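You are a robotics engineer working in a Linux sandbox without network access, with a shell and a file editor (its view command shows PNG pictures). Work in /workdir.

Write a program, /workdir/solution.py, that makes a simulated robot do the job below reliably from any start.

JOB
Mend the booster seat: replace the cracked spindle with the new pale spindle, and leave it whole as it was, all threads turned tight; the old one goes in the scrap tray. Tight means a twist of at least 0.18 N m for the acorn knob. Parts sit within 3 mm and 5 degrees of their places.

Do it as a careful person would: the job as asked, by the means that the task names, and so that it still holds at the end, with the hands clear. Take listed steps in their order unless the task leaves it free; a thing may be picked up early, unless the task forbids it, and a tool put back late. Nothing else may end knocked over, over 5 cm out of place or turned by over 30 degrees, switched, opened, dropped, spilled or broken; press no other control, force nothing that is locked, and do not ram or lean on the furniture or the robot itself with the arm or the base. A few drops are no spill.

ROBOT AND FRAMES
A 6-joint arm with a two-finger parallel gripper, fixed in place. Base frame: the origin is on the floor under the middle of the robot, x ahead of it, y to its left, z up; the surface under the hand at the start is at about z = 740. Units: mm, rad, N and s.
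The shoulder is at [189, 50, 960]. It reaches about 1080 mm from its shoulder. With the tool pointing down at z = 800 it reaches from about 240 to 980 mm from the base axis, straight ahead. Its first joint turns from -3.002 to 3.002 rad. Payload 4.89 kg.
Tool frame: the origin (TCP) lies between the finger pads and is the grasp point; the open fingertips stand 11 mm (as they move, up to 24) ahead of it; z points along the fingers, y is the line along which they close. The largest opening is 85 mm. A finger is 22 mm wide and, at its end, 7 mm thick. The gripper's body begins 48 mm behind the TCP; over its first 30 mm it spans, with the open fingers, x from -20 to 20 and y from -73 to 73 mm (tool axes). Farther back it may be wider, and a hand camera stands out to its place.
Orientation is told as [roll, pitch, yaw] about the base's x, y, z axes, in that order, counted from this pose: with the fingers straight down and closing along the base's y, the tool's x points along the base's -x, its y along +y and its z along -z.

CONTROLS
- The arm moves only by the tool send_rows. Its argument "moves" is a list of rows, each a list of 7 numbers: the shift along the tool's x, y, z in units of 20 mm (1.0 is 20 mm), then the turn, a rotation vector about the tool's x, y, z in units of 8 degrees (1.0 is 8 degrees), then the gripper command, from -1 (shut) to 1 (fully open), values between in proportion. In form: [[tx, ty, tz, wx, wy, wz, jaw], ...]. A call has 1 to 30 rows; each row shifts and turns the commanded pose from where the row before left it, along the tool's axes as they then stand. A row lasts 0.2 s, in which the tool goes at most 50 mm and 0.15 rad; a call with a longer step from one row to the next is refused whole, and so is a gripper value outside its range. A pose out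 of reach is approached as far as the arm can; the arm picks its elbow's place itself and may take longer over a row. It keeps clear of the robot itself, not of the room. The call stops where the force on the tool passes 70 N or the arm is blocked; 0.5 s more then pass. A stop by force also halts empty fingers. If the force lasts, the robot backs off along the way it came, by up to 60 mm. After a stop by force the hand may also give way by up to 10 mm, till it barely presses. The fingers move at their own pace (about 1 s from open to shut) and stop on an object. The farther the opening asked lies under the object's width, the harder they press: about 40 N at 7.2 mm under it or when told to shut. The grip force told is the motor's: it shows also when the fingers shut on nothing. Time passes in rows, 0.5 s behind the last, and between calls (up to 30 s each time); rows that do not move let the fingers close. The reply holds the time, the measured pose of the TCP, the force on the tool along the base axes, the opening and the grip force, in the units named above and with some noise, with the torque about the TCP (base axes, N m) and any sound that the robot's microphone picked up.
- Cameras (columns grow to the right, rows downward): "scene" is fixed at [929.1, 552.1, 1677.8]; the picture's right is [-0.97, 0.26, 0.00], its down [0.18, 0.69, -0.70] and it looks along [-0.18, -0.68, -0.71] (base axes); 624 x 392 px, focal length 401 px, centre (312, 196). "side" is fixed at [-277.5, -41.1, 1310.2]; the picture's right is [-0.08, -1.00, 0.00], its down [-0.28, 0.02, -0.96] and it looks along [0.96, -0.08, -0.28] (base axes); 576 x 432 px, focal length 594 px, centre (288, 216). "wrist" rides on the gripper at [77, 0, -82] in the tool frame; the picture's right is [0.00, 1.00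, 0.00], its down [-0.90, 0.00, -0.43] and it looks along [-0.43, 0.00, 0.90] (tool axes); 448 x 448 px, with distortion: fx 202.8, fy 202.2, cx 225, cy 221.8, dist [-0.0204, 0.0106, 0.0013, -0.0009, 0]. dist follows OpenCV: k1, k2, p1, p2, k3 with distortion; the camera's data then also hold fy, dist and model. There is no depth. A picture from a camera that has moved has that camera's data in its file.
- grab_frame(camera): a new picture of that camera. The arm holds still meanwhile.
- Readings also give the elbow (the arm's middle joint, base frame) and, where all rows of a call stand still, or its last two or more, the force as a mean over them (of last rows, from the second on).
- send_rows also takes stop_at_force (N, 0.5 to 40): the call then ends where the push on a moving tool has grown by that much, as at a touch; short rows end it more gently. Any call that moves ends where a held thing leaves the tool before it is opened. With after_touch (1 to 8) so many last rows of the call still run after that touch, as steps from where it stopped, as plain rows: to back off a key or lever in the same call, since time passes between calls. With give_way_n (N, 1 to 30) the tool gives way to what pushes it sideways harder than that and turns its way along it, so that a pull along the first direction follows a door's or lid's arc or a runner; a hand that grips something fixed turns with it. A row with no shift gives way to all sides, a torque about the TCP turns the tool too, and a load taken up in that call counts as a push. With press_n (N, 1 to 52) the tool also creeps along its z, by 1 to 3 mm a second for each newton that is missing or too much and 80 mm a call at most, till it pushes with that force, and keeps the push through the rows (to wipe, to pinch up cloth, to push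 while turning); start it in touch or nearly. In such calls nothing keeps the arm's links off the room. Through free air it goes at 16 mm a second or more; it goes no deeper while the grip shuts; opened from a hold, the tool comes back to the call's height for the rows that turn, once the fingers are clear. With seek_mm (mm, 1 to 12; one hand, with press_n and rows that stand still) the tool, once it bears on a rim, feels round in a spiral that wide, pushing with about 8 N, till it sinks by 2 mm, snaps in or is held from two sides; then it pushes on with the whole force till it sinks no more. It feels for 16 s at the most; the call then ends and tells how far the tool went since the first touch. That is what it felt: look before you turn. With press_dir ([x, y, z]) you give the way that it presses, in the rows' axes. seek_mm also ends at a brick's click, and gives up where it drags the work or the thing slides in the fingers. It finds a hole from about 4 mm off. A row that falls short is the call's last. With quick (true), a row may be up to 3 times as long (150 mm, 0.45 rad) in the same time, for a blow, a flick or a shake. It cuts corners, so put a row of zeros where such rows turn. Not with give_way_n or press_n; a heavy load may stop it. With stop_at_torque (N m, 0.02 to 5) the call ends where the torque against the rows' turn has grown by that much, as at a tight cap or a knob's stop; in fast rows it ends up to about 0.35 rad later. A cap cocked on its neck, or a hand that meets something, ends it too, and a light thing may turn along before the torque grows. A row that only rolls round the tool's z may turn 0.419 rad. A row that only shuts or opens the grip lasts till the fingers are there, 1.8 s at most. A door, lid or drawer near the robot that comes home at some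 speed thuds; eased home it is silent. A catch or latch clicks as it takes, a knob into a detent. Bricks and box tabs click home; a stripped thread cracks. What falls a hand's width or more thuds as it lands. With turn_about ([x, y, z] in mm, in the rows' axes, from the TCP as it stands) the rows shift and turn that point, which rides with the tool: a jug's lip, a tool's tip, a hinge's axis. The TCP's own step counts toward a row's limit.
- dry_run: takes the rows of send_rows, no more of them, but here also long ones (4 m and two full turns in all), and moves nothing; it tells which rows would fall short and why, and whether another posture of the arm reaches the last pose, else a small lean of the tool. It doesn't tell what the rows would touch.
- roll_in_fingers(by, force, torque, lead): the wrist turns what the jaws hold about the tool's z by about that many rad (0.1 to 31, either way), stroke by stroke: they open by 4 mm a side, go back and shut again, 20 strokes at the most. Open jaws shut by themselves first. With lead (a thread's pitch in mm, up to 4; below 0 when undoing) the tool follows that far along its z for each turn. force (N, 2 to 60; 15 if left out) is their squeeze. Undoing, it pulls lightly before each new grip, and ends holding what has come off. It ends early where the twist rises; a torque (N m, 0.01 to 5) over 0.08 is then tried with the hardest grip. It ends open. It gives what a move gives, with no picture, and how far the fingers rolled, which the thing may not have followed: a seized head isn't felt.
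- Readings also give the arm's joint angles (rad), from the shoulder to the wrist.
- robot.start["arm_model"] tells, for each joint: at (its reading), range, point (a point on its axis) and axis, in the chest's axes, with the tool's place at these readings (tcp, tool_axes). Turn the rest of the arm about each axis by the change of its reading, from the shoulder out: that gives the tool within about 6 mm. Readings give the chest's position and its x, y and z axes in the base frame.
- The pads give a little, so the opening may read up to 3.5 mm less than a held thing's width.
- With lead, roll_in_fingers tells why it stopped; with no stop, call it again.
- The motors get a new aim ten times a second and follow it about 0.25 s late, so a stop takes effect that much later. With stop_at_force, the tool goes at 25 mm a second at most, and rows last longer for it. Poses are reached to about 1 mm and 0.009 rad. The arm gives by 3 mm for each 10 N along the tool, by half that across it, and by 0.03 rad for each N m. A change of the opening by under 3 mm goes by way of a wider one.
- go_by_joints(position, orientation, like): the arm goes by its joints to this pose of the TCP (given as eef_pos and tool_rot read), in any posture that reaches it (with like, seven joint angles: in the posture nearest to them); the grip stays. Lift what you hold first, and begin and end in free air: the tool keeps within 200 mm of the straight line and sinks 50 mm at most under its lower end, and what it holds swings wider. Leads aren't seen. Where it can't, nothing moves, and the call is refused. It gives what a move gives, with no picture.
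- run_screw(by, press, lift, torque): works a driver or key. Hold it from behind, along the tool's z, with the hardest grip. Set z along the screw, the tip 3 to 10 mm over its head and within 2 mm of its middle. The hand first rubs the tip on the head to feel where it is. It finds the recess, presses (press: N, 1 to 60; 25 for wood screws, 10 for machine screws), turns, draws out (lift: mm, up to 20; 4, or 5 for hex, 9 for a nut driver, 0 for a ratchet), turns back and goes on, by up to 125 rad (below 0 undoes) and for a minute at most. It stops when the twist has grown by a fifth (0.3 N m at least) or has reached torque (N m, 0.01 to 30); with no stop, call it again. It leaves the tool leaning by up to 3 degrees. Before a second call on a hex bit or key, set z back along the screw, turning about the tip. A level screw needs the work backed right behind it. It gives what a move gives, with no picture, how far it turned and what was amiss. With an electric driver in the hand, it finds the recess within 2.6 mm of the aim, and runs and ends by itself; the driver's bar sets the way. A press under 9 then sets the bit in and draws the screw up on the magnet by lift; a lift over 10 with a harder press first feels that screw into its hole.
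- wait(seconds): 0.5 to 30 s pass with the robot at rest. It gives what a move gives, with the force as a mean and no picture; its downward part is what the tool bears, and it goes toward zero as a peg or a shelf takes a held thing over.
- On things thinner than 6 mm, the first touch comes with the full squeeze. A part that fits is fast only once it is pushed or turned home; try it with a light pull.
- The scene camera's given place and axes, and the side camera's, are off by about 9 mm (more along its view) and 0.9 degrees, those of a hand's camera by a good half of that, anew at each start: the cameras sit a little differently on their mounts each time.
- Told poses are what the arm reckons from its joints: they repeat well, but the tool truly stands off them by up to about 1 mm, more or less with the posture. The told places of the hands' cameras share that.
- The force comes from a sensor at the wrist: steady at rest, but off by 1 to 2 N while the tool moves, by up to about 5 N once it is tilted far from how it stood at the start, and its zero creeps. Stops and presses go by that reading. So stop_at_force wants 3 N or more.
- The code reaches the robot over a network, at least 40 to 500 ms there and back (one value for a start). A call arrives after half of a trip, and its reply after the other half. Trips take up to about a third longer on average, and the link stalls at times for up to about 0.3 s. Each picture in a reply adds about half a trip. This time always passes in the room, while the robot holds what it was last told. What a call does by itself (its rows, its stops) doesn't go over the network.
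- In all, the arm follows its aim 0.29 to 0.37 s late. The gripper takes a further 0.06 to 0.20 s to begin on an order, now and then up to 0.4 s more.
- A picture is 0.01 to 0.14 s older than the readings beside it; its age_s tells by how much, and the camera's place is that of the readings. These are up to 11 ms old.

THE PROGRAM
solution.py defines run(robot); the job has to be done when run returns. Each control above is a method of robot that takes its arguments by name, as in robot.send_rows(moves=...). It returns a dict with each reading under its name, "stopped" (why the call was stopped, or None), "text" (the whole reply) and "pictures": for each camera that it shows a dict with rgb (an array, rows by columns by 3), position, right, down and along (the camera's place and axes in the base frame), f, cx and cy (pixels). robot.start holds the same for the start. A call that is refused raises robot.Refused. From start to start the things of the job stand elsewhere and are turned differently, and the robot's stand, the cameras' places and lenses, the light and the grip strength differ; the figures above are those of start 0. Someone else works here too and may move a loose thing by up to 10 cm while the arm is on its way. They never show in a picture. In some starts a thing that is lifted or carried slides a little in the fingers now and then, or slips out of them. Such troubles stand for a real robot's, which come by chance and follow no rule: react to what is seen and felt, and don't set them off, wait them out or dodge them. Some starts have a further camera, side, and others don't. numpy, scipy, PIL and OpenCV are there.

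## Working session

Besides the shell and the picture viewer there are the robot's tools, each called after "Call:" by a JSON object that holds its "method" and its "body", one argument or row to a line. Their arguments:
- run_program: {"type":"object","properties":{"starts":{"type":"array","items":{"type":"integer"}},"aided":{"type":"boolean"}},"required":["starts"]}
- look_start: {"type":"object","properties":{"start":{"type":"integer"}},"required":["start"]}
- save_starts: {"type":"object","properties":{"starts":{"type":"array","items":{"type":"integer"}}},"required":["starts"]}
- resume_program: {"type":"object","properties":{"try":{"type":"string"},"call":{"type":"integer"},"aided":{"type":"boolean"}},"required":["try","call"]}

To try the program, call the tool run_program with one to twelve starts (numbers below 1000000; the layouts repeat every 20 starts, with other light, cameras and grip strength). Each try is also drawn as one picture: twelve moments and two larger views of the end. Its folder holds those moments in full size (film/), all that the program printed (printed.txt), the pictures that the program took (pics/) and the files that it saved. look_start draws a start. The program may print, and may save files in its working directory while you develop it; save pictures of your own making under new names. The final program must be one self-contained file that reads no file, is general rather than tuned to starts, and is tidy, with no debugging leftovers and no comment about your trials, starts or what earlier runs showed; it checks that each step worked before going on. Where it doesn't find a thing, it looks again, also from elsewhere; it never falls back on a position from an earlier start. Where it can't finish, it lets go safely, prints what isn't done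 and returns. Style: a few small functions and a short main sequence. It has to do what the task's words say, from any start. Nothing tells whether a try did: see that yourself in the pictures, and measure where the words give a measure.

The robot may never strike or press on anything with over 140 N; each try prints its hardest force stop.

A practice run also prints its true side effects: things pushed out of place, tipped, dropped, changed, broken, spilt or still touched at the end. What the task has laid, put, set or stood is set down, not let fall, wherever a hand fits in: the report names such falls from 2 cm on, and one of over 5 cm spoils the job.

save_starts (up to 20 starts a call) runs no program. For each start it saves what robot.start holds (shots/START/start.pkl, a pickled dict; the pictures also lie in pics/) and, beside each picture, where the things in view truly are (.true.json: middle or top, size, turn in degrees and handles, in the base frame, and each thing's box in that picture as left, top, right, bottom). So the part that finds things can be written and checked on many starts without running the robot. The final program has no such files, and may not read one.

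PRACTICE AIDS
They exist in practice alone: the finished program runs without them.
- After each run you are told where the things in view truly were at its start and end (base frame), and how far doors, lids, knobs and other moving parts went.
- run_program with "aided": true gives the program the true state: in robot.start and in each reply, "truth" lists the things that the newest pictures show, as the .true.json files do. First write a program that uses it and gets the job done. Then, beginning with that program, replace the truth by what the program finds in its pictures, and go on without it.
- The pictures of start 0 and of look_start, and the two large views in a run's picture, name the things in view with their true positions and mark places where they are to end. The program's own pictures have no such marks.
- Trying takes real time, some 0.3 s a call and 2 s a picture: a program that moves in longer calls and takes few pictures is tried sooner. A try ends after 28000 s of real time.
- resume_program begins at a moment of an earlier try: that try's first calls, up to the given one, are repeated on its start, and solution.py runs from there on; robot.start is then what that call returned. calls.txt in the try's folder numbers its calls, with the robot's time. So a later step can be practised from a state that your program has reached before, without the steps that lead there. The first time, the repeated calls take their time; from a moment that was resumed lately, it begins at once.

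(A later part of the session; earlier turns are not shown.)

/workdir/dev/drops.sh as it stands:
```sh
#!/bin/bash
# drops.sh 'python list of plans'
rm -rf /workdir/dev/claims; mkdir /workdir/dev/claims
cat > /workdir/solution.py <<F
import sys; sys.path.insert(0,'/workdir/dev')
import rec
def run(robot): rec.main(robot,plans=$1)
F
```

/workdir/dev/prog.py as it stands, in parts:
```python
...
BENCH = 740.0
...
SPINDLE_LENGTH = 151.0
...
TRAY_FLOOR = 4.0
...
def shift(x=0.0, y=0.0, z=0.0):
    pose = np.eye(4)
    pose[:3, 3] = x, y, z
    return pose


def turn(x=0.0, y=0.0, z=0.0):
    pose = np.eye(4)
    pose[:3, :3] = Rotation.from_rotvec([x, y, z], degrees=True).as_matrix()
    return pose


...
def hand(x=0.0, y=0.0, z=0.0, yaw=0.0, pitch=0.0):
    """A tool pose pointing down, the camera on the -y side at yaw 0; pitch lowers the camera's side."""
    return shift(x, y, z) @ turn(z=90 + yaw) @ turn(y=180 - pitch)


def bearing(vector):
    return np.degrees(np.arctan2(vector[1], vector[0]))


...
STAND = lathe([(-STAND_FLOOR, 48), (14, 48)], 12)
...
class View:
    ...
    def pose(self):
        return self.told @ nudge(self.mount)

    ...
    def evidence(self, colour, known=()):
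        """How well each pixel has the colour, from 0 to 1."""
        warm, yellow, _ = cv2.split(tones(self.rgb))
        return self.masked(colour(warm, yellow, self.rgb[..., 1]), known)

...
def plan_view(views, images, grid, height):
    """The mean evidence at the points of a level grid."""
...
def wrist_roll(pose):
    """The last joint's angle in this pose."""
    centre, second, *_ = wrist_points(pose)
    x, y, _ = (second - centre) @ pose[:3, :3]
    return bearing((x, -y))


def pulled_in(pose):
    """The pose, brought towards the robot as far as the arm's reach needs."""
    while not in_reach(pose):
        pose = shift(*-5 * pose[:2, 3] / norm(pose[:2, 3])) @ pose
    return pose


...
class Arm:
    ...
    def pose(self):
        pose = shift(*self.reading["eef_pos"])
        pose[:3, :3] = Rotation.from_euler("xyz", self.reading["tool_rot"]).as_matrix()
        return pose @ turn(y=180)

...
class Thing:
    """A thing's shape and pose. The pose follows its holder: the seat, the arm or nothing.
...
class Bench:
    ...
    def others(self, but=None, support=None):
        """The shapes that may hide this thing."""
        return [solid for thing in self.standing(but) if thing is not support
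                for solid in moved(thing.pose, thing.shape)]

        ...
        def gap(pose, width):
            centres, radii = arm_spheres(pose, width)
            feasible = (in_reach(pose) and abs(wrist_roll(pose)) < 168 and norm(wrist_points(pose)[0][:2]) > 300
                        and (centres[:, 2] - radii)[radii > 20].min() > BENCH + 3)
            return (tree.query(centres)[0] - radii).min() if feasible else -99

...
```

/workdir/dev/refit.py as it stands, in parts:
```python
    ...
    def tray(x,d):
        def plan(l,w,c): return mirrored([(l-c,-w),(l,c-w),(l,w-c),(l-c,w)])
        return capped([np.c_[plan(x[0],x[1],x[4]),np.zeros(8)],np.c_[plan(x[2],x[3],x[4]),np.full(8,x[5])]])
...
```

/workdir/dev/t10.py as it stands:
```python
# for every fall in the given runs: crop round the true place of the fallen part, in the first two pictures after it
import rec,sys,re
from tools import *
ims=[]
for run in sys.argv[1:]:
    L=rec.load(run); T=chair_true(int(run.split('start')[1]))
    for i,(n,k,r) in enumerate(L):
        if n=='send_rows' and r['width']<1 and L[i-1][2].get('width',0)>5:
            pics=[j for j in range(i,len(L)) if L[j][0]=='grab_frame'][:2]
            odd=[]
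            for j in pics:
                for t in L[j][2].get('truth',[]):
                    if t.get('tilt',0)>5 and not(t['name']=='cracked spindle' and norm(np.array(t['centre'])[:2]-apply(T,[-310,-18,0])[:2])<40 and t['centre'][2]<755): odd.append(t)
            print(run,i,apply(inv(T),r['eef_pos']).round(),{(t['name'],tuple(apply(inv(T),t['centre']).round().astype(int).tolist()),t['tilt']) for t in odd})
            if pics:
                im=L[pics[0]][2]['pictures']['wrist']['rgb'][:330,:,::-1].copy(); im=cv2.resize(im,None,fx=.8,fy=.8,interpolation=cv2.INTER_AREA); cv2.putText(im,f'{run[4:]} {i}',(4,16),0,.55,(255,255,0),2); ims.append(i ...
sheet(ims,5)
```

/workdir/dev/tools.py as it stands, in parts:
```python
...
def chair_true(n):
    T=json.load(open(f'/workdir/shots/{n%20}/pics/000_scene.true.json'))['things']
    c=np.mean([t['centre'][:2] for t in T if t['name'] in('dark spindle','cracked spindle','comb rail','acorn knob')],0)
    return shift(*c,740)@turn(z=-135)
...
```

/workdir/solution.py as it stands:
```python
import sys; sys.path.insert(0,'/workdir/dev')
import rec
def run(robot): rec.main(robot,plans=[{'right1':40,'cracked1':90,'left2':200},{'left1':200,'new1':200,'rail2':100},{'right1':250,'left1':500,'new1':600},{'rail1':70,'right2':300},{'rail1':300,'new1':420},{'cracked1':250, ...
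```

```bash
cd /workdir/dev; cat > ed.py <<'E'
"""tiny editing helper: with edit() as e: e.rep(a,b)"""
import contextlib
class E:
    def rep(e,a,b,n=1):
        assert e.s.count(a)==n,(e.s.count(a),a); e.s=e.s.replace(a,b)
    def between(e,a,b,new):
        i=e.s.index(a); j=e.s.index(b,i); e.s=e.s[:i]+new+e.s[j:]
@contextlib.contextmanager
def edit():
    e=E(); e.s=open('prog.py').read(); yield e; compile(e.s,'prog.py','exec'); open('prog.py','w').write(e.s)
    print(e.s.count('\n'),'lines; long:',[i+1 for i,l in enumerate(e.s.split('\n')) if len(l)>120])
E
python3 - <<'E'
from ed import edit
with edit() as e:
    e.rep('''    home is a part's pose on the seat. A lost thing has to be looked for; a fallen one may lie in any way.
''','''    home is a part's pose on the seat, and keeper what it may rest in on the bench. A lost thing has to be looked for;
    a fallen one may lie in any way.
''')
    e.rep('self.holder = self.offset = None','self.holder = self.offset = self.keeper = None')
    e.rep('''        self.stand = Thing("stand", STAND, bare_wood)''','''        self.stand = self.new.keeper = Thing("stand", STAND, bare_wood)''')
    e.rep('bearing(bench.seat.pose[:2, 0]), bench.others(thing)','bearing(bench.seat.pose[:2, 0]), bench.others(thing, thing.keeper)')
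    e.rep('''    if thing is bench.new:
        bench.stand.offset = None
''','')
    e.rep('((None, BENCH, part.middle, 300),','((part.keeper, BENCH, part.middle, 300),')
    e.rep('slack, bench.others(part), (8, 5, 3, 2))','slack, bench.others(part, part.keeper), (8, 5, 3, 2))')
    e.rep('''    bench.cracked.name, bench.new.home = "cracked spindle", bench.cracked.home
''','''    bench.cracked.name, bench.cracked.keeper, bench.new.home = "cracked spindle", bench.tray, bench.cracked.home
''')
    e.rep('''    for places in (((-250, -110), (200, -130), (370, -110)), ((250, 30), (-250, 30))):''','''    for radius, places in ((400, [(-250, -110), (200, -130), (370, -110)]), (600, [(250, 30), (-250, 30)])):''')
    e.rep('100 * len(bench.overviews))','radius)')
    e.rep('''    links = np.concatenate([np.linspace(np.r_[a, near], np.r_[a + (b - a) * part, far], 6) for a, b, part, near, far in
                            ((centre, second, 1.3, 48, 48), (second, first, 1.25, 50, 72), (first, elbow, 0.6, 68, 60))])
''','''    cones = (centre, second, 1.3, 48, 48), (second, first, 1.25, 50, 72), (first, elbow, 0.6, 68, 60)
    links = np.concatenate([np.linspace([*a, near], [*a + (b - a) * part, far], 6) for a, b, part, near, far in cones])
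''')
    e.rep('''        return np.array([min(gap(pose, width) for pose in (tool, tool @ shift(z=-60), shift(z=40) @ tool @ shift(z=-60)))
''','''        back = shift(z=-60)
        return np.array([min(gap(pose, width) for pose in (tool, tool @ back, shift(z=40) @ tool @ back))
''')
    e.rep('''    bare = cv2.GaussianBlur(plan_view(views, [view.evidence(bare_wood, known) for view in views], grid, BENCH), (0, 0), 1)
''','''    images = [view.evidence(bare_wood, known) for view in views]
    bare = cv2.GaussianBlur(plan_view(views, images, grid, BENCH), (0, 0), 1)
''')
    e.rep('''    grid = np.dstack(np.meshgrid(np.arange(-92, 93, step), np.arange(-42, 43, step))) @ tray.pose[:2, :2].T
    wood = plan_view([view], [view.evidence(red, ())]''','''    grid = np.dstack(np.meshgrid(np.arange(-92, 93, step), np.arange(-42, 43, step))) @ tray.pose[:2, :2].T
    wood = plan_view([view], [view.evidence(red)]''')
    e.rep('''    tools = [shift(0, lean / 4, TRAY_FLOOR + 12) @ turn(x=lean) @ turn(z=yaw) @ turn(x=-80)
             @ shift(z=-SPINDLE_LENGTH / 2) @ inv(spindle.offset) for lean in (0, 15, -15, 30, -30) for yaw in (90, -90)]
''','''    foot_down = turn(x=-80) @ shift(z=-SPINDLE_LENGTH / 2) @ inv(spindle.offset)
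    tools = [shift(0, lean / 4, TRAY_FLOOR + 12) @ turn(x=lean) @ turn(z=yaw) @ foot_down
             for lean in (0, 15, -15, 30, -30) for yaw in (90, -90)]
''')
E
sed -i 's/View(g\[.pictures.\]\[.wrist.\],mount,moved/View(g["pictures"]["wrist"],mount,tool(r),moved/' tools.py
python3 - <<'E'
import sys; sys.path.insert(0,'/workdir/dev')
from tools import *
# reach of the survey's places in all layouts
for n in range(20):
    T=chair_true(n); out=[]
    for x,y in ((-250,-110),(200,-130),(370,-110),(250,30),(-250,30)):
        P=T@hand(x,y,380); Q=pulled_in(P); out.append((int(norm((P-Q)[:3,3])),int(norm(Q[:2,3])),int(wrist_roll(Q))))
    print(n,out)
E
```

```text
1348 lines; long: []
0 [(0, 786, 39), (0, 510, -3), (0, 508, -24), (0, 655, -7), (10, 873, 33)]
1 [(0, 748, 36), (0, 498, -9), (0, 512, -29), (0, 649, -12), (0, 849, 30)]
2 [(0, 854, 34), (0, 606, -2), (0, 608, -19), (0, 754, -6), (85, 873, 28)]
3 [(0, 749, 30), (0, 540, -14), (0, 570, -31), (0, 698, -15), (0, 858, 25)]
4 [(0, 786, 39), (0, 510, -3), (0, 508, -24), (0, 655, -7), (10, 873, 33)]
5 [(0, 854, 34), (0, 606, -2), (0, 608, -19), (0, 754, -6), (85, 873, 28)]
6 [(0, 678, 35), (0, 440, -18), (0, 473, -38), (0, 597, -18), (0, 779, 28)]
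7 [(0, 787, 28), (0, 590, -13), (0, 619, -29), (0, 748, -14), (24, 874, 23)]
8 [(0, 712, 32), (0, 490, -16), (0, 521, -34), (0, 648, -16), (0, 818, 26)]
9 [(0, 819, 37), (0, 558, -3), (0, 558, -21), (0, 705, -6), (45, 875, 30)]
10 [(15, 875, 32), (0, 655, -2), (0, 658, -18), (0, 804, -5), (125, 873, 26)]
11 [(0, 826, 26), (0, 639, -12), (0, 668, -26), (0, 797, -13), (70, 871, 21)]
12 [(49, 874, 35), (0, 668, 2), (0, 658, -13), (0, 811, -2), (155, 874, 29)]
13 [(0, 819, 31), (0, 596, -8), (0, 611, -24), (0, 749, -10), (54, 873, 26)]
14 [(0, 854, 34), (0, 606, -2), (0, 608, -19), (0, 754, -6), (85, 873, 28)]
15 [(0, 857, 29), (0, 645, -7), (0, 661, -22), (0, 799, -9), (95, 874, 24)]
16 [(0, 854, 34), (0, 606, -2), (0, 608, -19), (0, 754, -6), (85, 873, 28)]
17 [(0, 678, 28), (0, 488, -22), (0, 535, -39), (0, 649, -21), (0, 788, 23)]
18 [(0, 856, 39), (0, 573, 2), (0, 558, -16), (0, 713, -2), (79, 873, 33)]
19 [(0, 787, 28), (0, 590, -13), (0, 619, -29), (0, 748, -14), (24, 874, 23)]
```

```bash
cd /workdir/dev; cp prog.py prog_v7.py; ./drops.sh "[{'rail1':300,'new1':420},{'right1':40,'cracked1':1050,'rail2':620},{'left1':60,'new1':60,'rail2':450},{'new1':330,'left2':420},{'cracked1':900,'rail2':100},{'rail1':150,'cracked1':130,'new1':500},{'new1':45,'rail2':540,'right2':400},{'left1':130,'rail1':220,'cracked1':1120},{'cracked1':700,'new1':380,'rail2':700},{'right1':100,'new1':120,'rail2':230},{'rail1':110,'new1':280,'left2':520},{'left1':170,'rail1':400,'new1':640}]"
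```

```text
(no output)
```

Call:
{"method": "run_program", "body": {
  "starts": [0,2,3,4,5,6,7,8,10,11,13,17],
  "aided": true
}}

```text
start 0: the program ran to its end; ended at 465 s after 228 calls; force stops 0; side effects: bs cracked was dropped, not set down; picture: runs/025_start0/film.png
truly, at the start (base frame, mm): dark spindle middle [729.0, -145.0, 875.0], turned -135.0 degrees; pale spindle middle [541.0, -445.0, 825.0], turned -127.0 degrees; dark spindle middle [670.0, -204.0, 875.0], turned -135.0 degrees; dark spindle middle [640.0, -234.0, 875.0], turned -135.0 degrees; comb rail middle [684.0, -190.0, 964.0], turned -135.0 degrees; acorn knob middle [759.0, -115.0, 986.0], turned -135.0 degrees; acorn knob middle [610.0, -264.0, 986.0], turned -135.0 degrees; cracked spindle middle [699.0, -175.0, 875.0], turned -135.0 degrees; scrap top [891.0, 42.0, 744.0], turned -133.0 degrees
truly, at the end (base frame, mm): dark spindle middle [729.0, -145.0, 875.0], turned -135.0 degrees; pale spindle middle [541.0, -445.0, 825.0], turned -127.0 degrees; dark spindle middle [670.0, -204.0, 875.0], turned -135.0 degrees; dark spindle middle [640.0, -234.0, 875.0], turned -135.0 degrees; comb rail middle [324.0, -459.0, 765.0], turned -135.0 degrees; acorn knob middle [504.0, -320.0, 757.0], turned 2.0 degrees; acorn knob middle [424.0, -279.0, 757.0], turned 18.0 degrees; cracked spindle middle [764.0, -8.0, 788.0], turned -57.0 degrees; scrap top [891.0, 42.0, 744.0], turned -133.0 degrees; scrap tray middle [891.0, 42.0, 752.0], turned -133.0 degrees; leaflet middle [1040.0, -105.0, 873.0], turned -146.0 degrees; booster seat middle [629.0, -134.0, 860.0], turned -135.0 degrees
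plan {'cracked1': 900, 'rail2': 100}
 DROP cracked1 call 176 [-282.  -70.  347.]
scrap_cracked_spindle: the held thing left the tool
scrap_cracked_spindle: there is no room for the hand
scrap_cracked_spindle: there is no room for the hand
scrap_cracked_spindle: there is no room for the hand
scrap_cracked_spindle: there is no room for the hand
scrap_cracked_spindle: there is no room for the hand
Not done: scrap cracked spindle, insert new spindle, put on rail, screw on left knob, screw on right knob, check the seat
calls 228 real 549

start 2: the program ran to its end; ended at 239 s after 115 calls; force stops 0; side effects: bs finial2 on the floor; picture: runs/025_start2/film.png
truly, at the start (base frame, mm): dark spindle middle [800.0, -216.0, 875.0], turned -135.0 degrees; pale spindle middle [591.0, -393.0, 825.0], turned -123.0 degrees; dark spindle middle [740.0, -275.0, 875.0], turned -135.0 degrees; dark spindle middle [711.0, -305.0, 875.0], turned -135.0 degrees; comb rail middle [755.0, -260.0, 964.0], turned -135.0 degrees; acorn knob middle [829.0, -186.0, 986.0], turned -135.0 degrees; acorn knob middle [681.0, -334.0, 986.0], turned -135.0 degrees; cracked spindle middle [770.0, -245.0, 875.0], turned -135.0 degrees; scrap top [962.0, -28.0, 744.0], turned -133.0 degrees
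truly, at the end (base frame, mm): dark spindle middle [800.0, -216.0, 875.0], turned -135.0 degrees; pale spindle middle [591.0, -393.0, 825.0], turned -123.0 degrees; dark spindle middle [741.0, -275.0, 875.0], turned -135.0 degrees; dark spindle middle [711.0, -305.0, 875.0], turned -135.0 degrees; comb rail middle [755.0, -260.0, 964.0], turned -135.0 degrees; acorn knob middle [829.0, -186.0, 986.0], turned -135.0 degrees; acorn knob middle [-32.0, -230.0, 14.0], turned -44.0 degrees; cracked spindle middle [770.0, -245.0, 875.0], turned -135.0 degrees; scrap top [962.0, -28.0, 744.0], turned -133.0 degrees
plan {'right1': 100, 'new1': 120, 'rail2': 230}
 DROP right1 call 70 [151. -59. 316.]
take_off_knobs: the held thing left the tool
take_off_knobs: there is no room for the hand
take_off_knobs: there is no room for the hand
take_off_knobs: there is no room for the hand
take_off_knobs: there is no room for the hand
 # 112  ['out of reach, approached as far as the arm can: ro']
take_off_knobs: there is no room for the hand
 # 115  ['out of reach, approached as far as the arm can: ro']
Not done: take off knobs, take off rail, scrap cracked spindle, insert new spindle, put on rail, screw on left knob, screw on right knob, check the seat
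calls 115 real 275

start 3: the program ran to its end; ended at 828 s after 379 calls; force stops 0; side effects: none; picture: runs/025_start3/film.png
truly, at the start (base frame, mm): dark spindle middle [694.0, -251.0, 875.0], turned -135.0 degrees; pale spindle middle [451.0, -464.0, 825.0], turned -120.0 degrees; dark spindle middle [634.0, -310.0, 875.0], turned -135.0 degrees; dark spindle middle [605.0, -340.0, 875.0], turned -135.0 degrees; comb rail middle [649.0, -296.0, 964.0], turned -135.0 degrees; acorn knob middle [723.0, -221.0, 986.0], turned -135.0 degrees; acorn knob middle [575.0, -370.0, 986.0], turned -135.0 degrees; cracked spindle middle [664.0, -281.0, 875.0], turned -135.0 degrees; scrap top [856.0, -64.0, 744.0], turned -133.0 degrees
truly, at the end (base frame, mm): dark spindle middle [695.0, -251.0, 875.0], turned -135.0 degrees; pale spindle middle [447.0, -445.0, 826.0], turned -127.0 degrees; dark spindle middle [635.0, -310.0, 875.0], turned -135.0 degrees; dark spindle middle [606.0, -340.0, 875.0], turned -135.0 degrees; comb rail middle [389.0, -558.0, 751.0], turned 149.0 degrees; acorn knob middle [700.0, -36.0, 757.0], turned 11.0 degrees; acorn knob middle [389.0, -346.0, 757.0], turned 30.0 degrees; cracked spindle middle [665.0, -281.0, 875.0], turned -135.0 degrees; scrap top [856.0, -64.0, 744.0], turned -133.0 degrees; spindle stand middle [452.0, -459.0, 752.0], turned -118.0 degrees; booster seat middle [594.0, -240.0, 860.0], turned -135.0 degrees
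plan {'rail1': 300, 'new1': 420}
 DROP rail1 call 147 [256.  -6. 310.]
take_off_rail: the held thing left the tool
take_off_rail: the rail was not found
take_off_rail: the rail was not found
take_off_rail: the rail was not found
take_off_rail: the rail was not found
take_off_rail: the rail was not found
Not done: take off rail, scrap cracked spindle, insert new spindle, put on rail, screw on left knob, screw on right knob, check the seat
calls 379 real 847

start 4: the program ran to its end; ended at 611 s after 301 calls; force stops 0; side effects: none; picture: runs/025_start4/film.png
truly, at the start (base frame, mm): dark spindle middle [729.0, -145.0, 875.0], turned -135.0 degrees; pale spindle middle [503.0, -442.0, 825.0], turned -137.0 degrees; dark spindle middle [670.0, -204.0, 875.0], turned -135.0 degrees; dark spindle middle [640.0, -234.0, 875.0], turned -135.0 degrees; comb rail middle [684.0, -190.0, 964.0], turned -135.0 degrees; acorn knob middle [759.0, -115.0, 986.0], turned -135.0 degrees; acorn knob middle [610.0, -264.0, 986.0], turned -135.0 degrees; cracked spindle middle [699.0, -175.0, 875.0], turned -135.0 degrees; scrap top [891.0, 42.0, 744.0], turned -133.0 degrees
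truly, at the end (base frame, mm): dark spindle middle [728.0, -145.0, 875.0], turned -135.0 degrees; pale spindle middle [503.0, -442.0, 825.0], turned -137.0 degrees; dark spindle middle [669.0, -204.0, 875.0], turned -135.0 degrees; dark spindle middle [639.0, -234.0, 875.0], turned -135.0 degrees; comb rail middle [334.0, -438.0, 751.0], turned -135.0 degrees; acorn knob middle [492.0, -263.0, 757.0], turned 2.0 degrees; acorn knob middle [422.0, -278.0, 757.0], turned 22.0 degrees; cracked spindle middle [732.0, 30.0, 816.0], turned 92.0 degrees; scrap top [891.0, 42.0, 744.0], turned -133.0 degrees; booster seat middle [628.0, -134.0, 860.0], turned -135.0 degrees; scrap tray middle [891.0, 42.0, 752.0], turned -133.0 degrees; leaflet middle [1033.0, -207.0, 873.0], turned -134.0 degrees
plan {'rail1': 150, 'cracked1': 130, 'new1': 500}
 DROP rail1 call 150 [ 75. -14. 310.]
take_off_rail: the held thing left the tool
 DROP cracked1 call 211 [-21. -79. 249.]
scrap_cracked_spindle: the held thing left the tool
scrap_cracked_spindle: there is no room for the hand
scrap_cracked_spindle: there is no room for the hand
scrap_cracked_spindle: there is no room for the hand
scrap_cracked_spindle: there is no room for the hand
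scrap_cracked_spindle: there is no room for the hand
Not done: scrap cracked spindle, insert new spindle, put on rail, screw on left knob, screw on right knob, check the seat
calls 301 real 674

start 5: the program ran to its end; ended at 576 s after 292 calls; force stops 0; side effects: none; picture: runs/025_start5/film.png
truly, at the start (base frame, mm): dark spindle middle [800.0, -216.0, 875.0], turned -135.0 degrees; pale spindle middle [583.0, -485.0, 825.0], turned -127.0 degrees; dark spindle middle [740.0, -275.0, 875.0], turned -135.0 degrees; dark spindle middle [711.0, -305.0, 875.0], turned -135.0 degrees; comb rail middle [755.0, -260.0, 964.0], turned -135.0 degrees; acorn knob middle [829.0, -186.0, 986.0], turned -135.0 degrees; acorn knob middle [681.0, -334.0, 986.0], turned -135.0 degrees; cracked spindle middle [770.0, -245.0, 875.0], turned -135.0 degrees; scrap top [962.0, -28.0, 744.0], turned -133.0 degrees
truly, at the end (base frame, mm): dark spindle middle [800.0, -216.0, 875.0], turned -135.0 degrees; pale spindle middle [583.0, -485.0, 825.0], turned -127.0 degrees; dark spindle middle [740.0, -275.0, 875.0], turned -135.0 degrees; dark spindle middle [711.0, -304.0, 875.0], turned -135.0 degrees; comb rail middle [664.0, -659.0, 751.0], turned 158.0 degrees; acorn knob middle [415.0, -431.0, 757.0], turned 30.0 degrees; acorn knob middle [495.0, -349.0, 757.0], turned 20.0 degrees; cracked spindle middle [1021.0, -20.0, 762.0], turned -133.0 degrees; scrap top [962.0, -28.0, 744.0], turned -133.0 degrees; scrap tray middle [962.0, -28.0, 752.0], turned -133.0 degrees; booster seat middle [700.0, -204.0, 860.0], turned -135.0 degrees; leaflet middle [1177.0, -291.0, 873.0], turned -128.0 degrees
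plan {'left1': 130, 'rail1': 220, 'cracked1': 1120}
 DROP left1 call 126 [  3. -28. 316.]
take_off_knobs: the held thing left the tool
 DROP rail1 call 188 [155.  -4. 309.]
take_off_rail: the held thing left the tool
 DROP cracked1 call 239 [-346.  -25.  128.]
scrap_cracked_spindle: the held thing left the tool
scrap_cracked_spindle: there is no room for the hand
scrap_cracked_spindle: there is no room for the hand
 # 277  ['out of reach, approached as far as the arm can: ro']
scrap_cracked_spindle: there is no room for the hand
scrap_cracked_spindle: there is no room for the hand
 # 287  ['out of reach, approached as far as the arm can: ro']
scrap_cracked_spindle: there is no room for the hand
Not done: scrap cracked spindle, insert new spindle, put on rail, screw on left knob, screw on right knob, check the seat
calls 292 real 634

start 6: the program ran to its end; ended at 518 s after 247 calls; force stops 0; side effects: none; picture: runs/025_start6/film.png
truly, at the start (base frame, mm): dark spindle middle [623.0, -180.0, 875.0], turned -135.0 degrees; pale spindle middle [457.0, -397.0, 825.0], turned -162.0 degrees; dark spindle middle [564.0, -240.0, 875.0], turned -135.0 degrees; dark spindle middle [534.0, -269.0, 875.0], turned -135.0 degrees; comb rail middle [578.0, -225.0, 964.0], turned -135.0 degrees; acorn knob middle [653.0, -150.0, 986.0], turned -135.0 degrees; acorn knob middle [504.0, -299.0, 986.0], turned -135.0 degrees; cracked spindle middle [593.0, -210.0, 875.0], turned -135.0 degrees; scrap top [785.0, 7.0, 744.0], turned -133.0 degrees
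truly, at the end (base frame, mm): dark spindle middle [624.0, -180.0, 875.0], turned -135.0 degrees; pale spindle middle [366.0, -383.0, 748.0], turned 25.0 degrees; dark spindle middle [564.0, -239.0, 875.0], turned -135.0 degrees; dark spindle middle [535.0, -269.0, 875.0], turned -135.0 degrees; comb rail middle [319.0, -474.0, 765.0], turned 140.0 degrees; acorn knob middle [629.0, 36.0, 757.0], turned 9.0 degrees; acorn knob middle [318.0, -314.0, 757.0], turned 31.0 degrees; cracked spindle middle [786.0, 9.0, 752.0], turned -44.0 degrees; scrap top [785.0, 7.0, 744.0], turned -133.0 degrees
plan {'new1': 330, 'left2': 420}
 DROP new1 call 204 [143.   6. 410.]
insert_new_spindle: the held thing left the tool
insert_new_spindle: there is no room for the hand
insert_new_spindle: there is no room for the hand
insert_new_spindle: there is no room for the hand
insert_new_spindle: there is no room for the hand
insert_new_spindle: there is no room for the hand
Not done: insert new spindle, put on rail, screw on left knob, screw on right knob, check the seat
calls 247 real 582

start 7: the program ran to its end; ended at 934 s after 521 calls; force stops 0; side effects: none; picture: runs/025_start7/film.png
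truly, at the start (base frame, mm): dark spindle middle [729.0, -286.0, 875.0], turned -135.0 degrees; pale spindle middle [660.0, -505.0, 825.0], turned -155.0 degrees; dark spindle middle [670.0, -346.0, 875.0], turned -135.0 degrees; dark spindle middle [640.0, -375.0, 875.0], turned -135.0 degrees; comb rail middle [685.0, -331.0, 964.0], turned -135.0 degrees; acorn knob middle [759.0, -257.0, 986.0], turned -135.0 degrees; acorn knob middle [610.0, -405.0, 986.0], turned -135.0 degrees; cracked spindle middle [699.0, -316.0, 875.0], turned -135.0 degrees; scrap top [891.0, -99.0, 744.0], turned -133.0 degrees; booster seat middle [629.0, -275.0, 860.0], turned -135.0 degrees
truly, at the end (base frame, mm): dark spindle middle [729.0, -286.0, 875.0], turned -135.0 degrees; pale spindle middle [699.0, -315.0, 875.0], turned 137.0 degrees; dark spindle middle [670.0, -345.0, 875.0], turned -135.0 degrees; dark spindle middle [641.0, -379.0, 876.0], turned -134.0 degrees; comb rail middle [529.0, -426.0, 822.0], turned -149.0 degrees; acorn knob middle [795.0, -187.0, 754.0], turned 140.0 degrees; acorn knob middle [425.0, -420.0, 757.0], turned 32.0 degrees; cracked spindle middle [892.0, -98.0, 752.0], turned -41.0 degrees; scrap top [890.0, -98.0, 744.0], turned -132.0 degrees; spindle stand middle [660.0, -505.0, 752.0], turned -155.0 degrees; booster seat middle [629.0, -275.0, 860.0], turned -135.0 degrees
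plan {'left1': 60, 'new1': 60, 'rail2': 450}
 DROP left1 call 130 [-68.  -2. 316.]
take_off_knobs: the held thing left the tool
 DROP new1 call 232 [141. 106. 236.]
insert_new_spindle: the held thing left the tool
 DROP rail2 call 315 [148. -54. 308.]
put_on_rail: the held thing left the tool
put_on_rail: the rail was not found
put_on_rail: the rail was not found
put_on_rail: the rail was not found
put_on_rail: the rail was not found
put_on_rail: the rail was not found
Not done: put on rail, screw on left knob, screw on right knob, check the seat
calls 521 real 969

start 8: the program ran to its end; ended at 652 s after 316 calls; force stops 0; side effects: bs cracked was dropped, not set down; picture: runs/025_start8/film.png
truly, at the start (base frame, mm): dark spindle middle [658.0, -216.0, 875.0], turned -135.0 degrees; pale spindle middle [462.0, -399.0, 825.0], turned -149.0 degrees; dark spindle middle [599.0, -275.0, 875.0], turned -135.0 degrees; dark spindle middle [569.0, -305.0, 875.0], turned -135.0 degrees; comb rail middle [614.0, -260.0, 964.0], turned -135.0 degrees; acorn knob middle [688.0, -186.0, 986.0], turned -135.0 degrees; acorn knob middle [540.0, -334.0, 986.0], turned -135.0 degrees; cracked spindle middle [629.0, -245.0, 875.0], turned -135.0 degrees; scrap top [820.0, -28.0, 744.0], turned -133.0 degrees; booster seat middle [558.0, -204.0, 860.0], turned -135.0 degrees; spindle stand middle [462.0, -399.0, 752.0], turned -149.0 degrees
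truly, at the end (base frame, mm): dark spindle middle [658.0, -216.0, 875.0], turned -135.0 degrees; pale spindle middle [462.0, -399.0, 825.0], turned -149.0 degrees; dark spindle middle [599.0, -275.0, 875.0], turned -135.0 degrees; dark spindle middle [569.0, -305.0, 875.0], turned -135.0 degrees; comb rail middle [414.0, -551.0, 765.0], turned 180.0 degrees; acorn knob middle [293.0, -421.0, 757.0], turned 10.0 degrees; acorn knob middle [354.0, -320.0, 757.0], turned 29.0 degrees; cracked spindle middle [658.0, 125.0, 748.0], turned -142.0 degrees; scrap top [820.0, -28.0, 744.0], turned -133.0 degrees; scrap tray middle [820.0, -28.0, 752.0], turned -133.0 degrees; booster seat middle [558.0, -205.0, 860.0], turned -135.0 degrees; leaflet middle [969.0, -206.0, 873.0], turned -150.0 degrees
plan {'cracked1': 700, 'new1': 380, 'rail2': 700}
 DROP cracked1 call 176 [-281.  -93.  349.]
scrap_cracked_spindle: the held thing left the tool
scrap_cracked_spindle: the cracked spindle is not between the fingers
scrap_cracked_spindle: the cracked spindle is not between the fingers
scrap_cracked_spindle: the cracked spindle is not where it was
scrap_cracked_spindle: the cracked spindle is not between the fingers
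scrap_cracked_spindle: the cracked spindle is not between the fingers
Not done: scrap cracked spindle, insert new spindle, put on rail, screw on left knob, screw on right knob, check the seat
calls 316 real 670

start 10: the program ran to its end; ended at 734 s after 295 calls; force stops 0; side effects: none; picture: runs/025_start10/film.png
truly, at the start (base frame, mm): dark spindle middle [835.0, -251.0, 875.0], turned -135.0 degrees; pale spindle middle [623.0, -442.0, 825.0], turned -164.0 degrees; dark spindle middle [776.0, -310.0, 875.0], turned -135.0 degrees; dark spindle middle [746.0, -340.0, 875.0], turned -135.0 degrees; comb rail middle [791.0, -295.0, 964.0], turned -135.0 degrees; acorn knob middle [865.0, -221.0, 986.0], turned -135.0 degrees; acorn knob middle [716.0, -370.0, 986.0], turned -135.0 degrees; cracked spindle middle [805.0, -281.0, 875.0], turned -135.0 degrees; scrap top [997.0, -63.0, 744.0], turned -133.0 degrees
truly, at the end (base frame, mm): dark spindle middle [836.0, -251.0, 875.0], turned -128.0 degrees; pale spindle middle [660.0, -411.0, 801.0], turned -40.0 degrees; dark spindle middle [776.0, -311.0, 875.0], turned -135.0 degrees; dark spindle middle [747.0, -341.0, 875.0], turned -135.0 degrees; comb rail middle [849.0, -414.0, 751.0], turned -146.0 degrees; acorn knob middle [761.0, -525.0, 757.0], turned 28.0 degrees; acorn knob middle [840.0, -35.0, 757.0], turned 19.0 degrees; cracked spindle middle [1017.0, -66.0, 752.0], turned 134.0 degrees; scrap top [995.0, -62.0, 744.0], turned -134.0 degrees; booster seat middle [735.0, -240.0, 860.0], turned -135.0 degrees; leaflet middle [1159.0, -224.0, 873.0], turned -144.0 degrees; scrap tray middle [995.0, -62.0, 752.0], turned -134.0 degrees; spindle stand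 middle [623.0, -443.0, 752.0], turned -164.0 degrees
plan {'rail1': 110, 'new1': 280, 'left2': 520}
 DROP rail1 call 148 [ 38.   9. 310.]
take_off_rail: the held thing left the tool
 DROP new1 call 228 [188. -22. 411.]
insert_new_spindle: the held thing left the tool
insert_new_spindle: the new spindle is not where it was
insert_new_spindle: there is no room for the hand
 # 286  ['out of reach, approached as far as the arm can: ro']
insert_new_spindle: there is no room for the hand
 # 289  ['out of reach, approached as far as the arm can: ro']
insert_new_spindle: there is no room for the hand
 # 292  ['out of reach, approached as far as the arm can: ro']
insert_new_spindle: there is no room for the hand
 # 295  ['out of reach, approached as far as the arm can: ro']
Not done: insert new spindle, put on rail, screw on left knob, screw on right knob, check the seat
calls 295 real 737

start 11: the program ran to its end; ended at 674 s after 296 calls; force stops 0; side effects: none; picture: runs/025_start11/film.png
truly, at the start (base frame, mm): dark spindle middle [764.0, -322.0, 875.0], turned -135.0 degrees; pale spindle middle [527.0, -502.0, 825.0], turned -163.0 degrees; dark spindle middle [705.0, -381.0, 875.0], turned -135.0 degrees; dark spindle middle [675.0, -411.0, 875.0], turned -135.0 degrees; comb rail middle [720.0, -366.0, 964.0], turned -135.0 degrees; acorn knob middle [794.0, -292.0, 986.0], turned -135.0 degrees; acorn knob middle [646.0, -440.0, 986.0], turned -135.0 degrees; cracked spindle middle [735.0, -351.0, 875.0], turned -135.0 degrees; scrap top [926.0, -134.0, 744.0], turned -133.0 degrees
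truly, at the end (base frame, mm): dark spindle middle [765.0, -321.0, 875.0], turned -134.0 degrees; pale spindle middle [818.0, -283.0, 748.0], turned -21.0 degrees; dark spindle middle [705.0, -381.0, 875.0], turned -135.0 degrees; dark spindle middle [676.0, -410.0, 875.0], turned -135.0 degrees; comb rail middle [477.0, -601.0, 765.0], turned 150.0 degrees; acorn knob middle [775.0, -143.0, 757.0], turned 8.0 degrees; acorn knob middle [449.0, -415.0, 757.0], turned 27.0 degrees; cracked spindle middle [928.0, -131.0, 752.0], turned -42.0 degrees; scrap top [925.0, -133.0, 744.0], turned -132.0 degrees
plan {'left1': 170, 'rail1': 400, 'new1': 640}
 DROP left1 call 127 [-197. -119.  316.]
take_off_knobs: the held thing left the tool
 DROP rail1 call 171 [341.  -6. 312.]
take_off_rail: the held thing left the tool
 DROP new1 call 253 [-21. -60. 275.]
insert_new_spindle: the held thing left the tool
insert_new_spindle: there is no room for the hand
insert_new_spindle: there is no room for the hand
insert_new_spindle: there is no room for the hand
insert_new_spindle: there is no room for the hand
 # 293  ['out of reach, approached as far as the arm can: ro']
insert_new_spindle: there is no room for the hand
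 # 296  ['out of reach, approached as far as the arm can: ro']
Not done: insert new spindle, put on rail, screw on left knob, screw on right knob, check the seat
calls 296 real 674

start 13: the program ran to its end; ended at 762 s after 326 calls; force stops 0; side effects: none; picture: runs/025_start13/film.png
truly, at the start (base frame, mm): dark spindle middle [764.0, -251.0, 875.0], turned -135.0 degrees; pale spindle middle [516.0, -427.0, 825.0], turned -153.0 degrees; dark spindle middle [705.0, -310.0, 875.0], turned -135.0 degrees; dark spindle middle [675.0, -340.0, 875.0], turned -135.0 degrees; comb rail middle [720.0, -295.0, 964.0], turned -135.0 degrees; acorn knob middle [794.0, -221.0, 986.0], turned -135.0 degrees; acorn knob middle [646.0, -370.0, 986.0], turned -135.0 degrees; cracked spindle middle [735.0, -281.0, 875.0], turned -135.0 degrees; scrap top [926.0, -63.0, 744.0], turned -133.0 degrees
truly, at the end (base frame, mm): dark spindle middle [764.0, -251.0, 875.0], turned -135.0 degrees; pale spindle middle [528.0, -431.0, 826.0], turned -124.0 degrees; dark spindle middle [705.0, -310.0, 875.0], turned -135.0 degrees; dark spindle middle [676.0, -340.0, 875.0], turned -135.0 degrees; comb rail middle [450.0, -566.0, 765.0], turned 140.0 degrees; acorn knob middle [781.0, -37.0, 757.0], turned 10.0 degrees; acorn knob middle [410.0, -387.0, 757.0], turned 28.0 degrees; cracked spindle middle [933.0, -70.0, 752.0], turned -33.0 degrees; scrap top [926.0, -63.0, 744.0], turned -133.0 degrees
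plan {'new1': 45, 'rail2': 540, 'right2': 400}
scrap_cracked_spindle: the cracked spindle has slipped out of the fingers
 # 169  1: the held thing left the tool; the commande []
scrap_cracked_spindle: the cracked spindle is not where it was
 DROP new1 call 282 [237. -52. 202.]
insert_new_spindle: the held thing left the tool
insert_new_spindle: there is no room for the hand
insert_new_spindle: there is no room for the hand
insert_new_spindle: there is no room for the hand
insert_new_spindle: there is no room for the hand
insert_new_spindle: there is no room for the hand
Not done: insert new spindle, put on rail, screw on left knob, screw on right knob, check the seat
calls 326 real 742

start 17: the program ran to its end; ended at 199 s after 113 calls; force stops 0; side effects: none; picture: runs/025_start17/film.png
truly, at the start (base frame, mm): dark spindle middle [623.0, -251.0, 875.0], turned -135.0 degrees; pale spindle middle [430.0, -546.0, 825.0], turned -106.0 degrees; dark spindle middle [564.0, -310.0, 875.0], turned -135.0 degrees; dark spindle middle [534.0, -340.0, 875.0], turned -135.0 degrees; comb rail middle [578.0, -296.0, 964.0], turned -135.0 degrees; acorn knob middle [653.0, -221.0, 986.0], turned -135.0 degrees; acorn knob middle [504.0, -370.0, 986.0], turned -135.0 degrees; cracked spindle middle [593.0, -281.0, 875.0], turned -135.0 degrees; scrap top [785.0, -64.0, 744.0], turned -133.0 degrees; booster seat middle [523.0, -240.0, 860.0], turned -135.0 degrees
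truly, at the end (base frame, mm): dark spindle middle [623.0, -251.0, 875.0], turned -135.0 degrees; pale spindle middle [430.0, -546.0, 825.0], turned -106.0 degrees; dark spindle middle [564.0, -310.0, 875.0], turned -135.0 degrees; dark spindle middle [534.0, -340.0, 875.0], turned -135.0 degrees; comb rail middle [578.0, -296.0, 964.0], turned -135.0 degrees; acorn knob middle [653.0, -221.0, 986.0], turned -135.0 degrees; acorn knob middle [504.0, -370.0, 992.0], turned 27.0 degrees; cracked spindle middle [593.0, -281.0, 875.0], turned -135.0 degrees; scrap top [785.0, -64.0, 744.0], turned -133.0 degrees
plan {'right1': 40, 'cracked1': 1050, 'rail2': 620}
 DROP right1 call 68 [105.   0. 315.]
take_off_knobs: the held thing left the tool
take_off_knobs: there is no room for the hand
take_off_knobs: there is no room for the hand
take_off_knobs: there is no room for the hand
take_off_knobs: there is no room for the hand
take_off_knobs: there is no room for the hand
Not done: take off knobs, take off rail, scrap cracked spindle, insert new spindle, put on rail, screw on left knob, screw on right knob, check the seat
calls 113 real 238
```

```bash
cd /workdir/dev; for n in 0 2 3 4 5 6 7 8 10 11 13 17; do echo "== $n"; grep -E "changed|fallen|home|room" ../runs/025_start$n/notes.txt | awk '/changed/{c++} c>0' | head -14 | cut -c1-135 | sed 's/  */ /g'; done
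```

```text
== 0
198 412s changed cracked spindle 0.53 err [-29.2 1.3 -19.9] tilt 53
203 427s fallen cracked spindle 0.76 err [-1.3 0.8 -1.5] tilt 53
205 433s room cracked spindle 0.00 [ -4.4 -9.3 -15.2 -14.8 -99. -7.7 -20.1 -17.2]
210 440s room cracked spindle 0.00 [ -4.4 -9.3 -15.2 -14.8 -99. -7.7 -20.1 -17.2]
215 446s room cracked spindle 0.00 [ -4.4 -9.3 -15.2 -14.8 -99. -7.7 -20.1 -17.2]
220 453s room cracked spindle 0.00 [ -4.4 -9.3 -15.2 -14.8 -99. -7.7 -20.1 -17.2]
225 460s room cracked spindle 0.00 [ -4.4 -9.3 -15.2 -14.8 -99. -7.7 -20.1 -17.2]
== 2
94 200s changed right knob 0.27 err [ 166.8 5.6 -158.1] tilt 0
100 211s fallen right knob 0.49 err [ 165.1 11.9 -166.9] tilt 0
100 211s room right knob 0.00 [-99. -13. -34. -34.]
103 220s room right knob 0.00 [-99. -13. -34. -34.]
106 225s room right knob 0.00 [-99. -13. -34. -34.]
109 230s room right knob 0.00 [-99. -13. -34. -34.]
112 236s room right knob 0.00 [-99. -13. -34. -34.]
== 3
169 371s changed rail 0.34 err [-24.3 1.7 0. ] tilt 90 dyaw -1.0
174 386s fallen rail 0.34 err [ 5.8 1.9 -2. ] tilt 90 dyaw 7.0
179 398s home rail 0.23 err [-370.7 -0.4 213.2] tilt 90 dyaw 76.1
214 466s changed rail 0.35 err [-27.1 10.2 0. ] tilt 90 dyaw -5.0
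220 482s fallen rail 0.38 err [ 5. 1.2 -2.5] tilt 90 dyaw -8.5
225 495s home rail 0.22 err [-370.7 -0.4 213.5] tilt 90 dyaw 76.1
260 562s changed rail 0.30 err [-21.5 -1.1 0. ] tilt 90 dyaw -1.0
265 578s fallen rail 0.40 err [ 4. 1.5 -2. ] tilt 90 dyaw -8.9
270 591s home rail 0.21 err [-370.7 -0.4 213.4] tilt 90 dyaw 76.1
305 660s changed rail 0.33 err [-24.3 -3.9 0. ] tilt 90 dyaw -1.0
310 675s fallen rail 0.42 err [ 15.6 4.2 -10. ] tilt 90 dyaw -2.7
315 689s home rail 0.21 err [-370.7 -0.4 213.6] tilt 90 dyaw 76.1
350 759s changed rail 0.35 err [-27.1 10.2 0. ] tilt 90 dyaw -5.0
356 776s fallen rail 0.38 err [11.9 3.9 -1.2] tilt 90 dyaw 3.7
== 4
172 351s changed rail 0.53 err [ 5.4 -9.6 0. ] tilt 90 dyaw 6.0
176 360s fallen rail 0.85 err [-0.2 0.8 0.1] tilt 90 dyaw -0.0
176 360s room rail 0.00 [-1.4 -1.4 -4.8 -4.8 20. 20. ]
234 477s changed cracked spindle 0.61 err [-2.3 1.2 0.5] tilt 0
238 486s fallen cracked spindle 0.76 err [-0.3 -0.1 -2.6] tilt 0
241 494s room cracked spindle 0.00 [20. 20. 20. 20. 20. 20. 20. 20.]
241 494s room cracked spindle 0.00 [20. 20.]
263 530s room tray 0.00 [-99 -99 -99 -99 -99 -99 -99 -99 -99 -99]
271 544s room tray 0.00 [-99 -99 -99 -99 -99 -99 -99 -99 -99 -99]
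279 558s room tray 0.00 [-99 -99 -99 -99 -99 -99 -99 -99 -99 -99]
287 573s room tray 0.00 [-99 -99 -99 -99 -99 -99 -99 -99 -99 -99]
295 587s room tray 0.00 [-99 -99 -99 -99 -99 -99 -99 -99 -99 -99]
== 5
150 296s changed left knob 0.60 err [-2.7 -0.7 -3.1] tilt 0
154 304s fallen left knob 0.96 err [ 0.1 -0.7 1.1] tilt 0
154 304s room left knob 0.00 [-24.1 -24.1 -24.1 -24.1 -24.1 -24.1 -24.1 -24.1 -23.1 -99. -23.5 -99. -4.5 -21.1 11.7 -4.1]
210 410s changed rail 0.41 err [-38.5 17. 39.5] tilt 90 dyaw -30.0
215 426s fallen rail 0.94 err [ 0.4 -0.2 -0.8] tilt 90 dyaw 0.3
235 470s room tray 0.00 [-99. -25.7 -99. 3.5 -99. -30.3 20. 20. -99. -99. ]
262 527s changed cracked spindle 0.62 err [-53.5 -0.5 6.1] tilt 80
267 540s fallen cracked spindle 0.83 err [ 0.2 -0.4 0.2] tilt 80
269 546s room cracked spindle 0.00 [-99. -99. -99. -49.1 -99. ]
274 553s room cracked spindle 0.00 [-99. -99. -99. -49.1 -99. ]
279 559s room cracked spindle 0.00 [-99. -99. -99. -49.1 -99. ]
284 565s room cracked spindle 0.00 [-99. -99. -99. -49.1 -99. ]
289 571s room cracked spindle 0.00 [-99. -99. -99. -49.1 -99. ]
== 6
226 471s changed new spindle 0.60 err [68.4 92.4 38.3] tilt 93
232 489s fallen new spindle 0.47 err [ 84.9 -35.4 -3.2] tilt 93
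232 489s room new spindle 0.00 [-13.3 -4.6 -4.6 -6.9 -13.7]
235 498s room new spindle 0.00 [-13.3 -4.6 -4.6 -6.9 -13.7]
238 503s room new spindle 0.00 [-13.3 -4.6 -4.6 -6.9 -13.7]
241 508s room new spindle 0.00 [-13.3 -4.6 -4.6 -6.9 -13.7]
244 513s room new spindle 0.00 [-13.3 -4.6 -4.6 -6.9 -13.7]
== 7
154 291s changed left knob 0.57 err [ 4.6 -13.4 -0.1] tilt 90
159 300s fallen left knob 0.92 err [ 1.7 -0.2 -1. ] tilt 90
200 379s room tray 0.00 [-99. -7.2 20. 20. -99. -21. 20. 20. -99. -18.7]
215 412s room new spindle 0.00 [ 17.1 20. 20. 20. 20. 20. 20. -99. ]
215 412s room new spindle 0.00 [20. 20.]
255 476s changed new spindle 0.59 err [ 123.9 -136.5 -38.7] tilt 0
261 493s fallen new spindle 0.44 err [ 136.1 -137.2 -53.7] tilt 0
265 502s home new spindle 0.14 err [-41.3 -0.9 3.5] tilt 0
272 510s room new spindle 0.00 [ 15.7 20. 20. 20. 20. 20. 20. -99. ]
272 510s room new spindle 0.00 [20. 20.]
303 566s room rail 0.00 [20. 20. 20. 20. 20. 20.]
337 618s changed rail 0.31 err [-63.8 24. 3. ] tilt 28 dyaw -3.0
341 628s fallen rail 0.41 err [-60.2 27.8 -4.3] tilt 28 dyaw -4.5
345 639s home rail 0.31 err [-177. 41.6 141.6] tilt 28 dyaw 14.0
== 8
199 422s changed cracked spindle 0.63 err [ -6.1 -41.1 -0.1] tilt 93
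206 440s fallen cracked spindle 0.69 err [ 2.2 14.1 2.7] tilt 93
208 448s room cracked spindle 0.00 [20. 20. 20. 20. 20.]
222 469s room cracked spindle 0.00 [20. 20. 20. 20. 20.]
251 519s changed cracked spindle 0.63 err [ -6.1 -44.7 -0.1] tilt 93
256 535s fallen cracked spindle 0.63 err [0.3 2.8 2.2] tilt 93
258 542s room cracked spindle 0.00 [20. 20. 20. 20. 20.]
284 590s changed cracked spindle 0.64 err [ -5.9 -45. -0.1] tilt 93
289 606s fallen cracked spindle 0.66 err [ 2.5 15.5 2.7] tilt 93
291 613s room cracked spindle 0.00 [20. 20. 20. 20. 20.]
305 634s room cracked spindle 0.00 [20. 20. 20. 20. 20.]
== 10
170 418s changed rail 0.50 err [-10.8 -9.9 0. ] tilt 90 dyaw -2.0
174 430s fallen rail 0.90 err [-0.8 1.2 1.6] tilt 90 dyaw 0.4
194 482s room tray 0.00 [-99. -14.4 -99. 12.2 -99. -99. -99. 20. -99. -99. ]
210 529s room new spindle 0.00 [ 20. 20. 20. 20. 15.8 20. 20. -99. ]
210 529s room new spindle 0.00 [20. 20.]
250 617s changed new spindle 0.66 err [ 28. 122.7 -61.2] tilt 0
254 628s fallen new spindle 0.58 err [-70.7 118.6 -55.2] tilt 63
254 628s room new spindle 0.00 [ 0.3 -21.2 -21.2 -21.9 -5.8]
279 698s changed new spindle 0.63 err [ 23.7 124. -61.2] tilt 0
283 709s fallen new spindle 0.60 err [ -29. 119.6 -130.6] tilt 0
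283 709s room new spindle 0.00 [-35.2 -99. -99. -99. -18.9]
286 720s room new spindle 0.00 [-35.2 -99. -99. -99. -18.9]
289 725s room new spindle 0.00 [-35.2 -99. -99. -99. -18.9]
292 729s room new spindle 0.00 [-35.2 -99. -99. -99. -18.9]
== 11
151 339s changed left knob 0.69 err [ 0.7 0.6 -3.1] tilt 0
156 355s fallen left knob 0.99 err [1.1 1.4 0.4] tilt 0
193 432s changed rail 0.40 err [ 5. 10.3 0. ] tilt 0 dyaw 2.0
199 449s fallen rail 0.97 err [ 1.6 -0. -0.1] tilt 0 dyaw 0.2
219 496s room tray 0.00 [-99. -2.4 20. 20. -99. -18.2 20. 20. -99. -99. ]
234 535s room new spindle 0.00 [20. 20. 20. 20. 20. 20. 20. 20.]
234 535s room new spindle 0.00 [20. 20.]
275 624s changed new spindle 0.59 err [239.5 41.8 -88.7] tilt 0
281 643s fallen new spindle 0.50 err [ 243.6 54.7 -132.5] tilt 0
281 643s room new spindle 0.00 [-10.6 -4.1 -4.1 -8.6 -13. ]
284 654s room new spindle 0.00 [-10.6 -4.1 -4.1 -8.6 -13. ]
287 659s room new spindle 0.00 [-10.6 -4.1 -4.1 -8.6 -13. ]
290 665s room new spindle 0.00 [-10.6 -4.1 -4.1 -8.6 -13. ]
293 670s room new spindle 0.00 [-10.6 -4.1 -4.1 -8.6 -13. ]
== 13
188 437s changed cracked spindle 0.60 err [128.5 -11.7 -38.7] tilt 0
194 456s fallen cracked spindle 0.50 err [ 0.1 -1.1 -1.4] tilt 93
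198 471s room cracked spindle 0.00 [7.1 3.9 3.9 6.7 5.2]
224 526s changed cracked spindle 0.58 err [ -4.5 -46.6 -0.1] tilt 93
229 543s fallen cracked spindle 0.48 err [ 0.4 0.7 -0.6] tilt 93
233 556s room cracked spindle 0.00 [8. 3.9 3.9 6.1 5.7]
250 590s room tray 0.00 [-99. -4.9 20. 16.8 -99. -24. 20. 20. -99. -99. ]
265 629s room new spindle 0.00 [ 20. 20. 20. 20. 20. 20. 20. -99.]
265 629s room new spindle 0.00 [20. 20.]
305 710s changed new spindle 0.66 err [118.9 111.9 -39.7] tilt 11
311 729s fallen new spindle 0.52 err [129.5 95. -85.2] tilt 11
311 729s room new spindle 0.00 [-99. -17.1 -17.1 -10.1 -5.8]
314 740s room new spindle 0.00 [-99. -17.1 -17.1 -10.1 -5.8]
317 746s room new spindle 0.00 [-99. -17.1 -17.1 -10.1 -5.8]
== 17
92 163s changed right knob 0.27 err [ -82.9 4.3 -160.5] tilt 0
98 172s fallen right knob 0.60 err [ -30.8 9.5 -167.1] tilt 0
98 172s room right knob 0.00 [-34.1 -32.4 -37.6 -37.6]
101 181s room right knob 0.00 [-34.1 -32.4 -37.6 -37.6]
104 185s room right knob 0.00 [-34.1 -32.4 -37.6 -37.6]
107 190s room right knob 0.00 [-34.1 -32.4 -37.6 -37.6]
110 194s room right knob 0.00 [-34.1 -32.4 -37.6 -37.6]
```

```bash
cd /workdir/dev; python3 t10.py 025_start{0,2,3,4,5,6,7,8,10,11,13,17} | cut -c1-200
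```

```text
025_start0 176 [-281.  -72.  348.] {('cracked spindle', (-185, -72, 48), 53)}
025_start2 70 [150. -59. 316.] {('acorn knob', (535, -578, -726), 90)}
025_start3 147 [256.  -4. 310.] {('comb rail', (370, 2, 11), 90), ('pale spindle', (249, -37, 86), 12)}
025_start4 150 [ 76. -14. 311.] {('comb rail', (85, -82, 85), 90)}
025_start4 211 [-20. -80. 249.] {('comb rail', (423, -72, 11), 90)}
025_start5 126 [  3. -29. 316.] set()
025_start5 188 [155.  -5. 309.] {('comb rail', (346, 218, 11), 90)}
025_start5 239 [-346.  -24.  128.] {('cracked spindle', (-358, 18, 22), 80), ('comb rail', (346, 218, 11), 90)}
025_start6 204 [142.   6. 410.] {('pale spindle', (262, -38, 8), 93)}
025_start7 130 [-68.  -3. 315.] {('acorn knob', (-180, -24, 14), 90)}
025_start7 232 [140. 105. 236.] {('acorn knob', (-180, -24, 14), 90)}
025_start7 315 [148. -55. 308.] {('comb rail', (177, -43, 82), 28), ('acorn knob', (-180, -24, 14), 90)}
025_start8 176 [-281.  -93.  349.] {('cracked spindle', (-304, -241, 8), 93)}
025_start10 148 [ 37.  11. 312.] {('comb rail', (43, 125, 11), 90)}
025_start10 228 [187. -21. 411.] {('comb rail', (43, 125, 11), 90), ('pale spindle', (174, -11, 61), 63)}
025_start11 127 [-196. -119.  316.] set()
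025_start11 171 [341.  -5. 312.] set()
025_start11 253 [-21. -60. 275.] {('pale spindle', (-128, 11, 8), 93)}
025_start13 282 [238. -51. 202.] {('pale spindle', (232, -40, 86), 11)}
025_start17 68 [105.   0. 315.] set()
```

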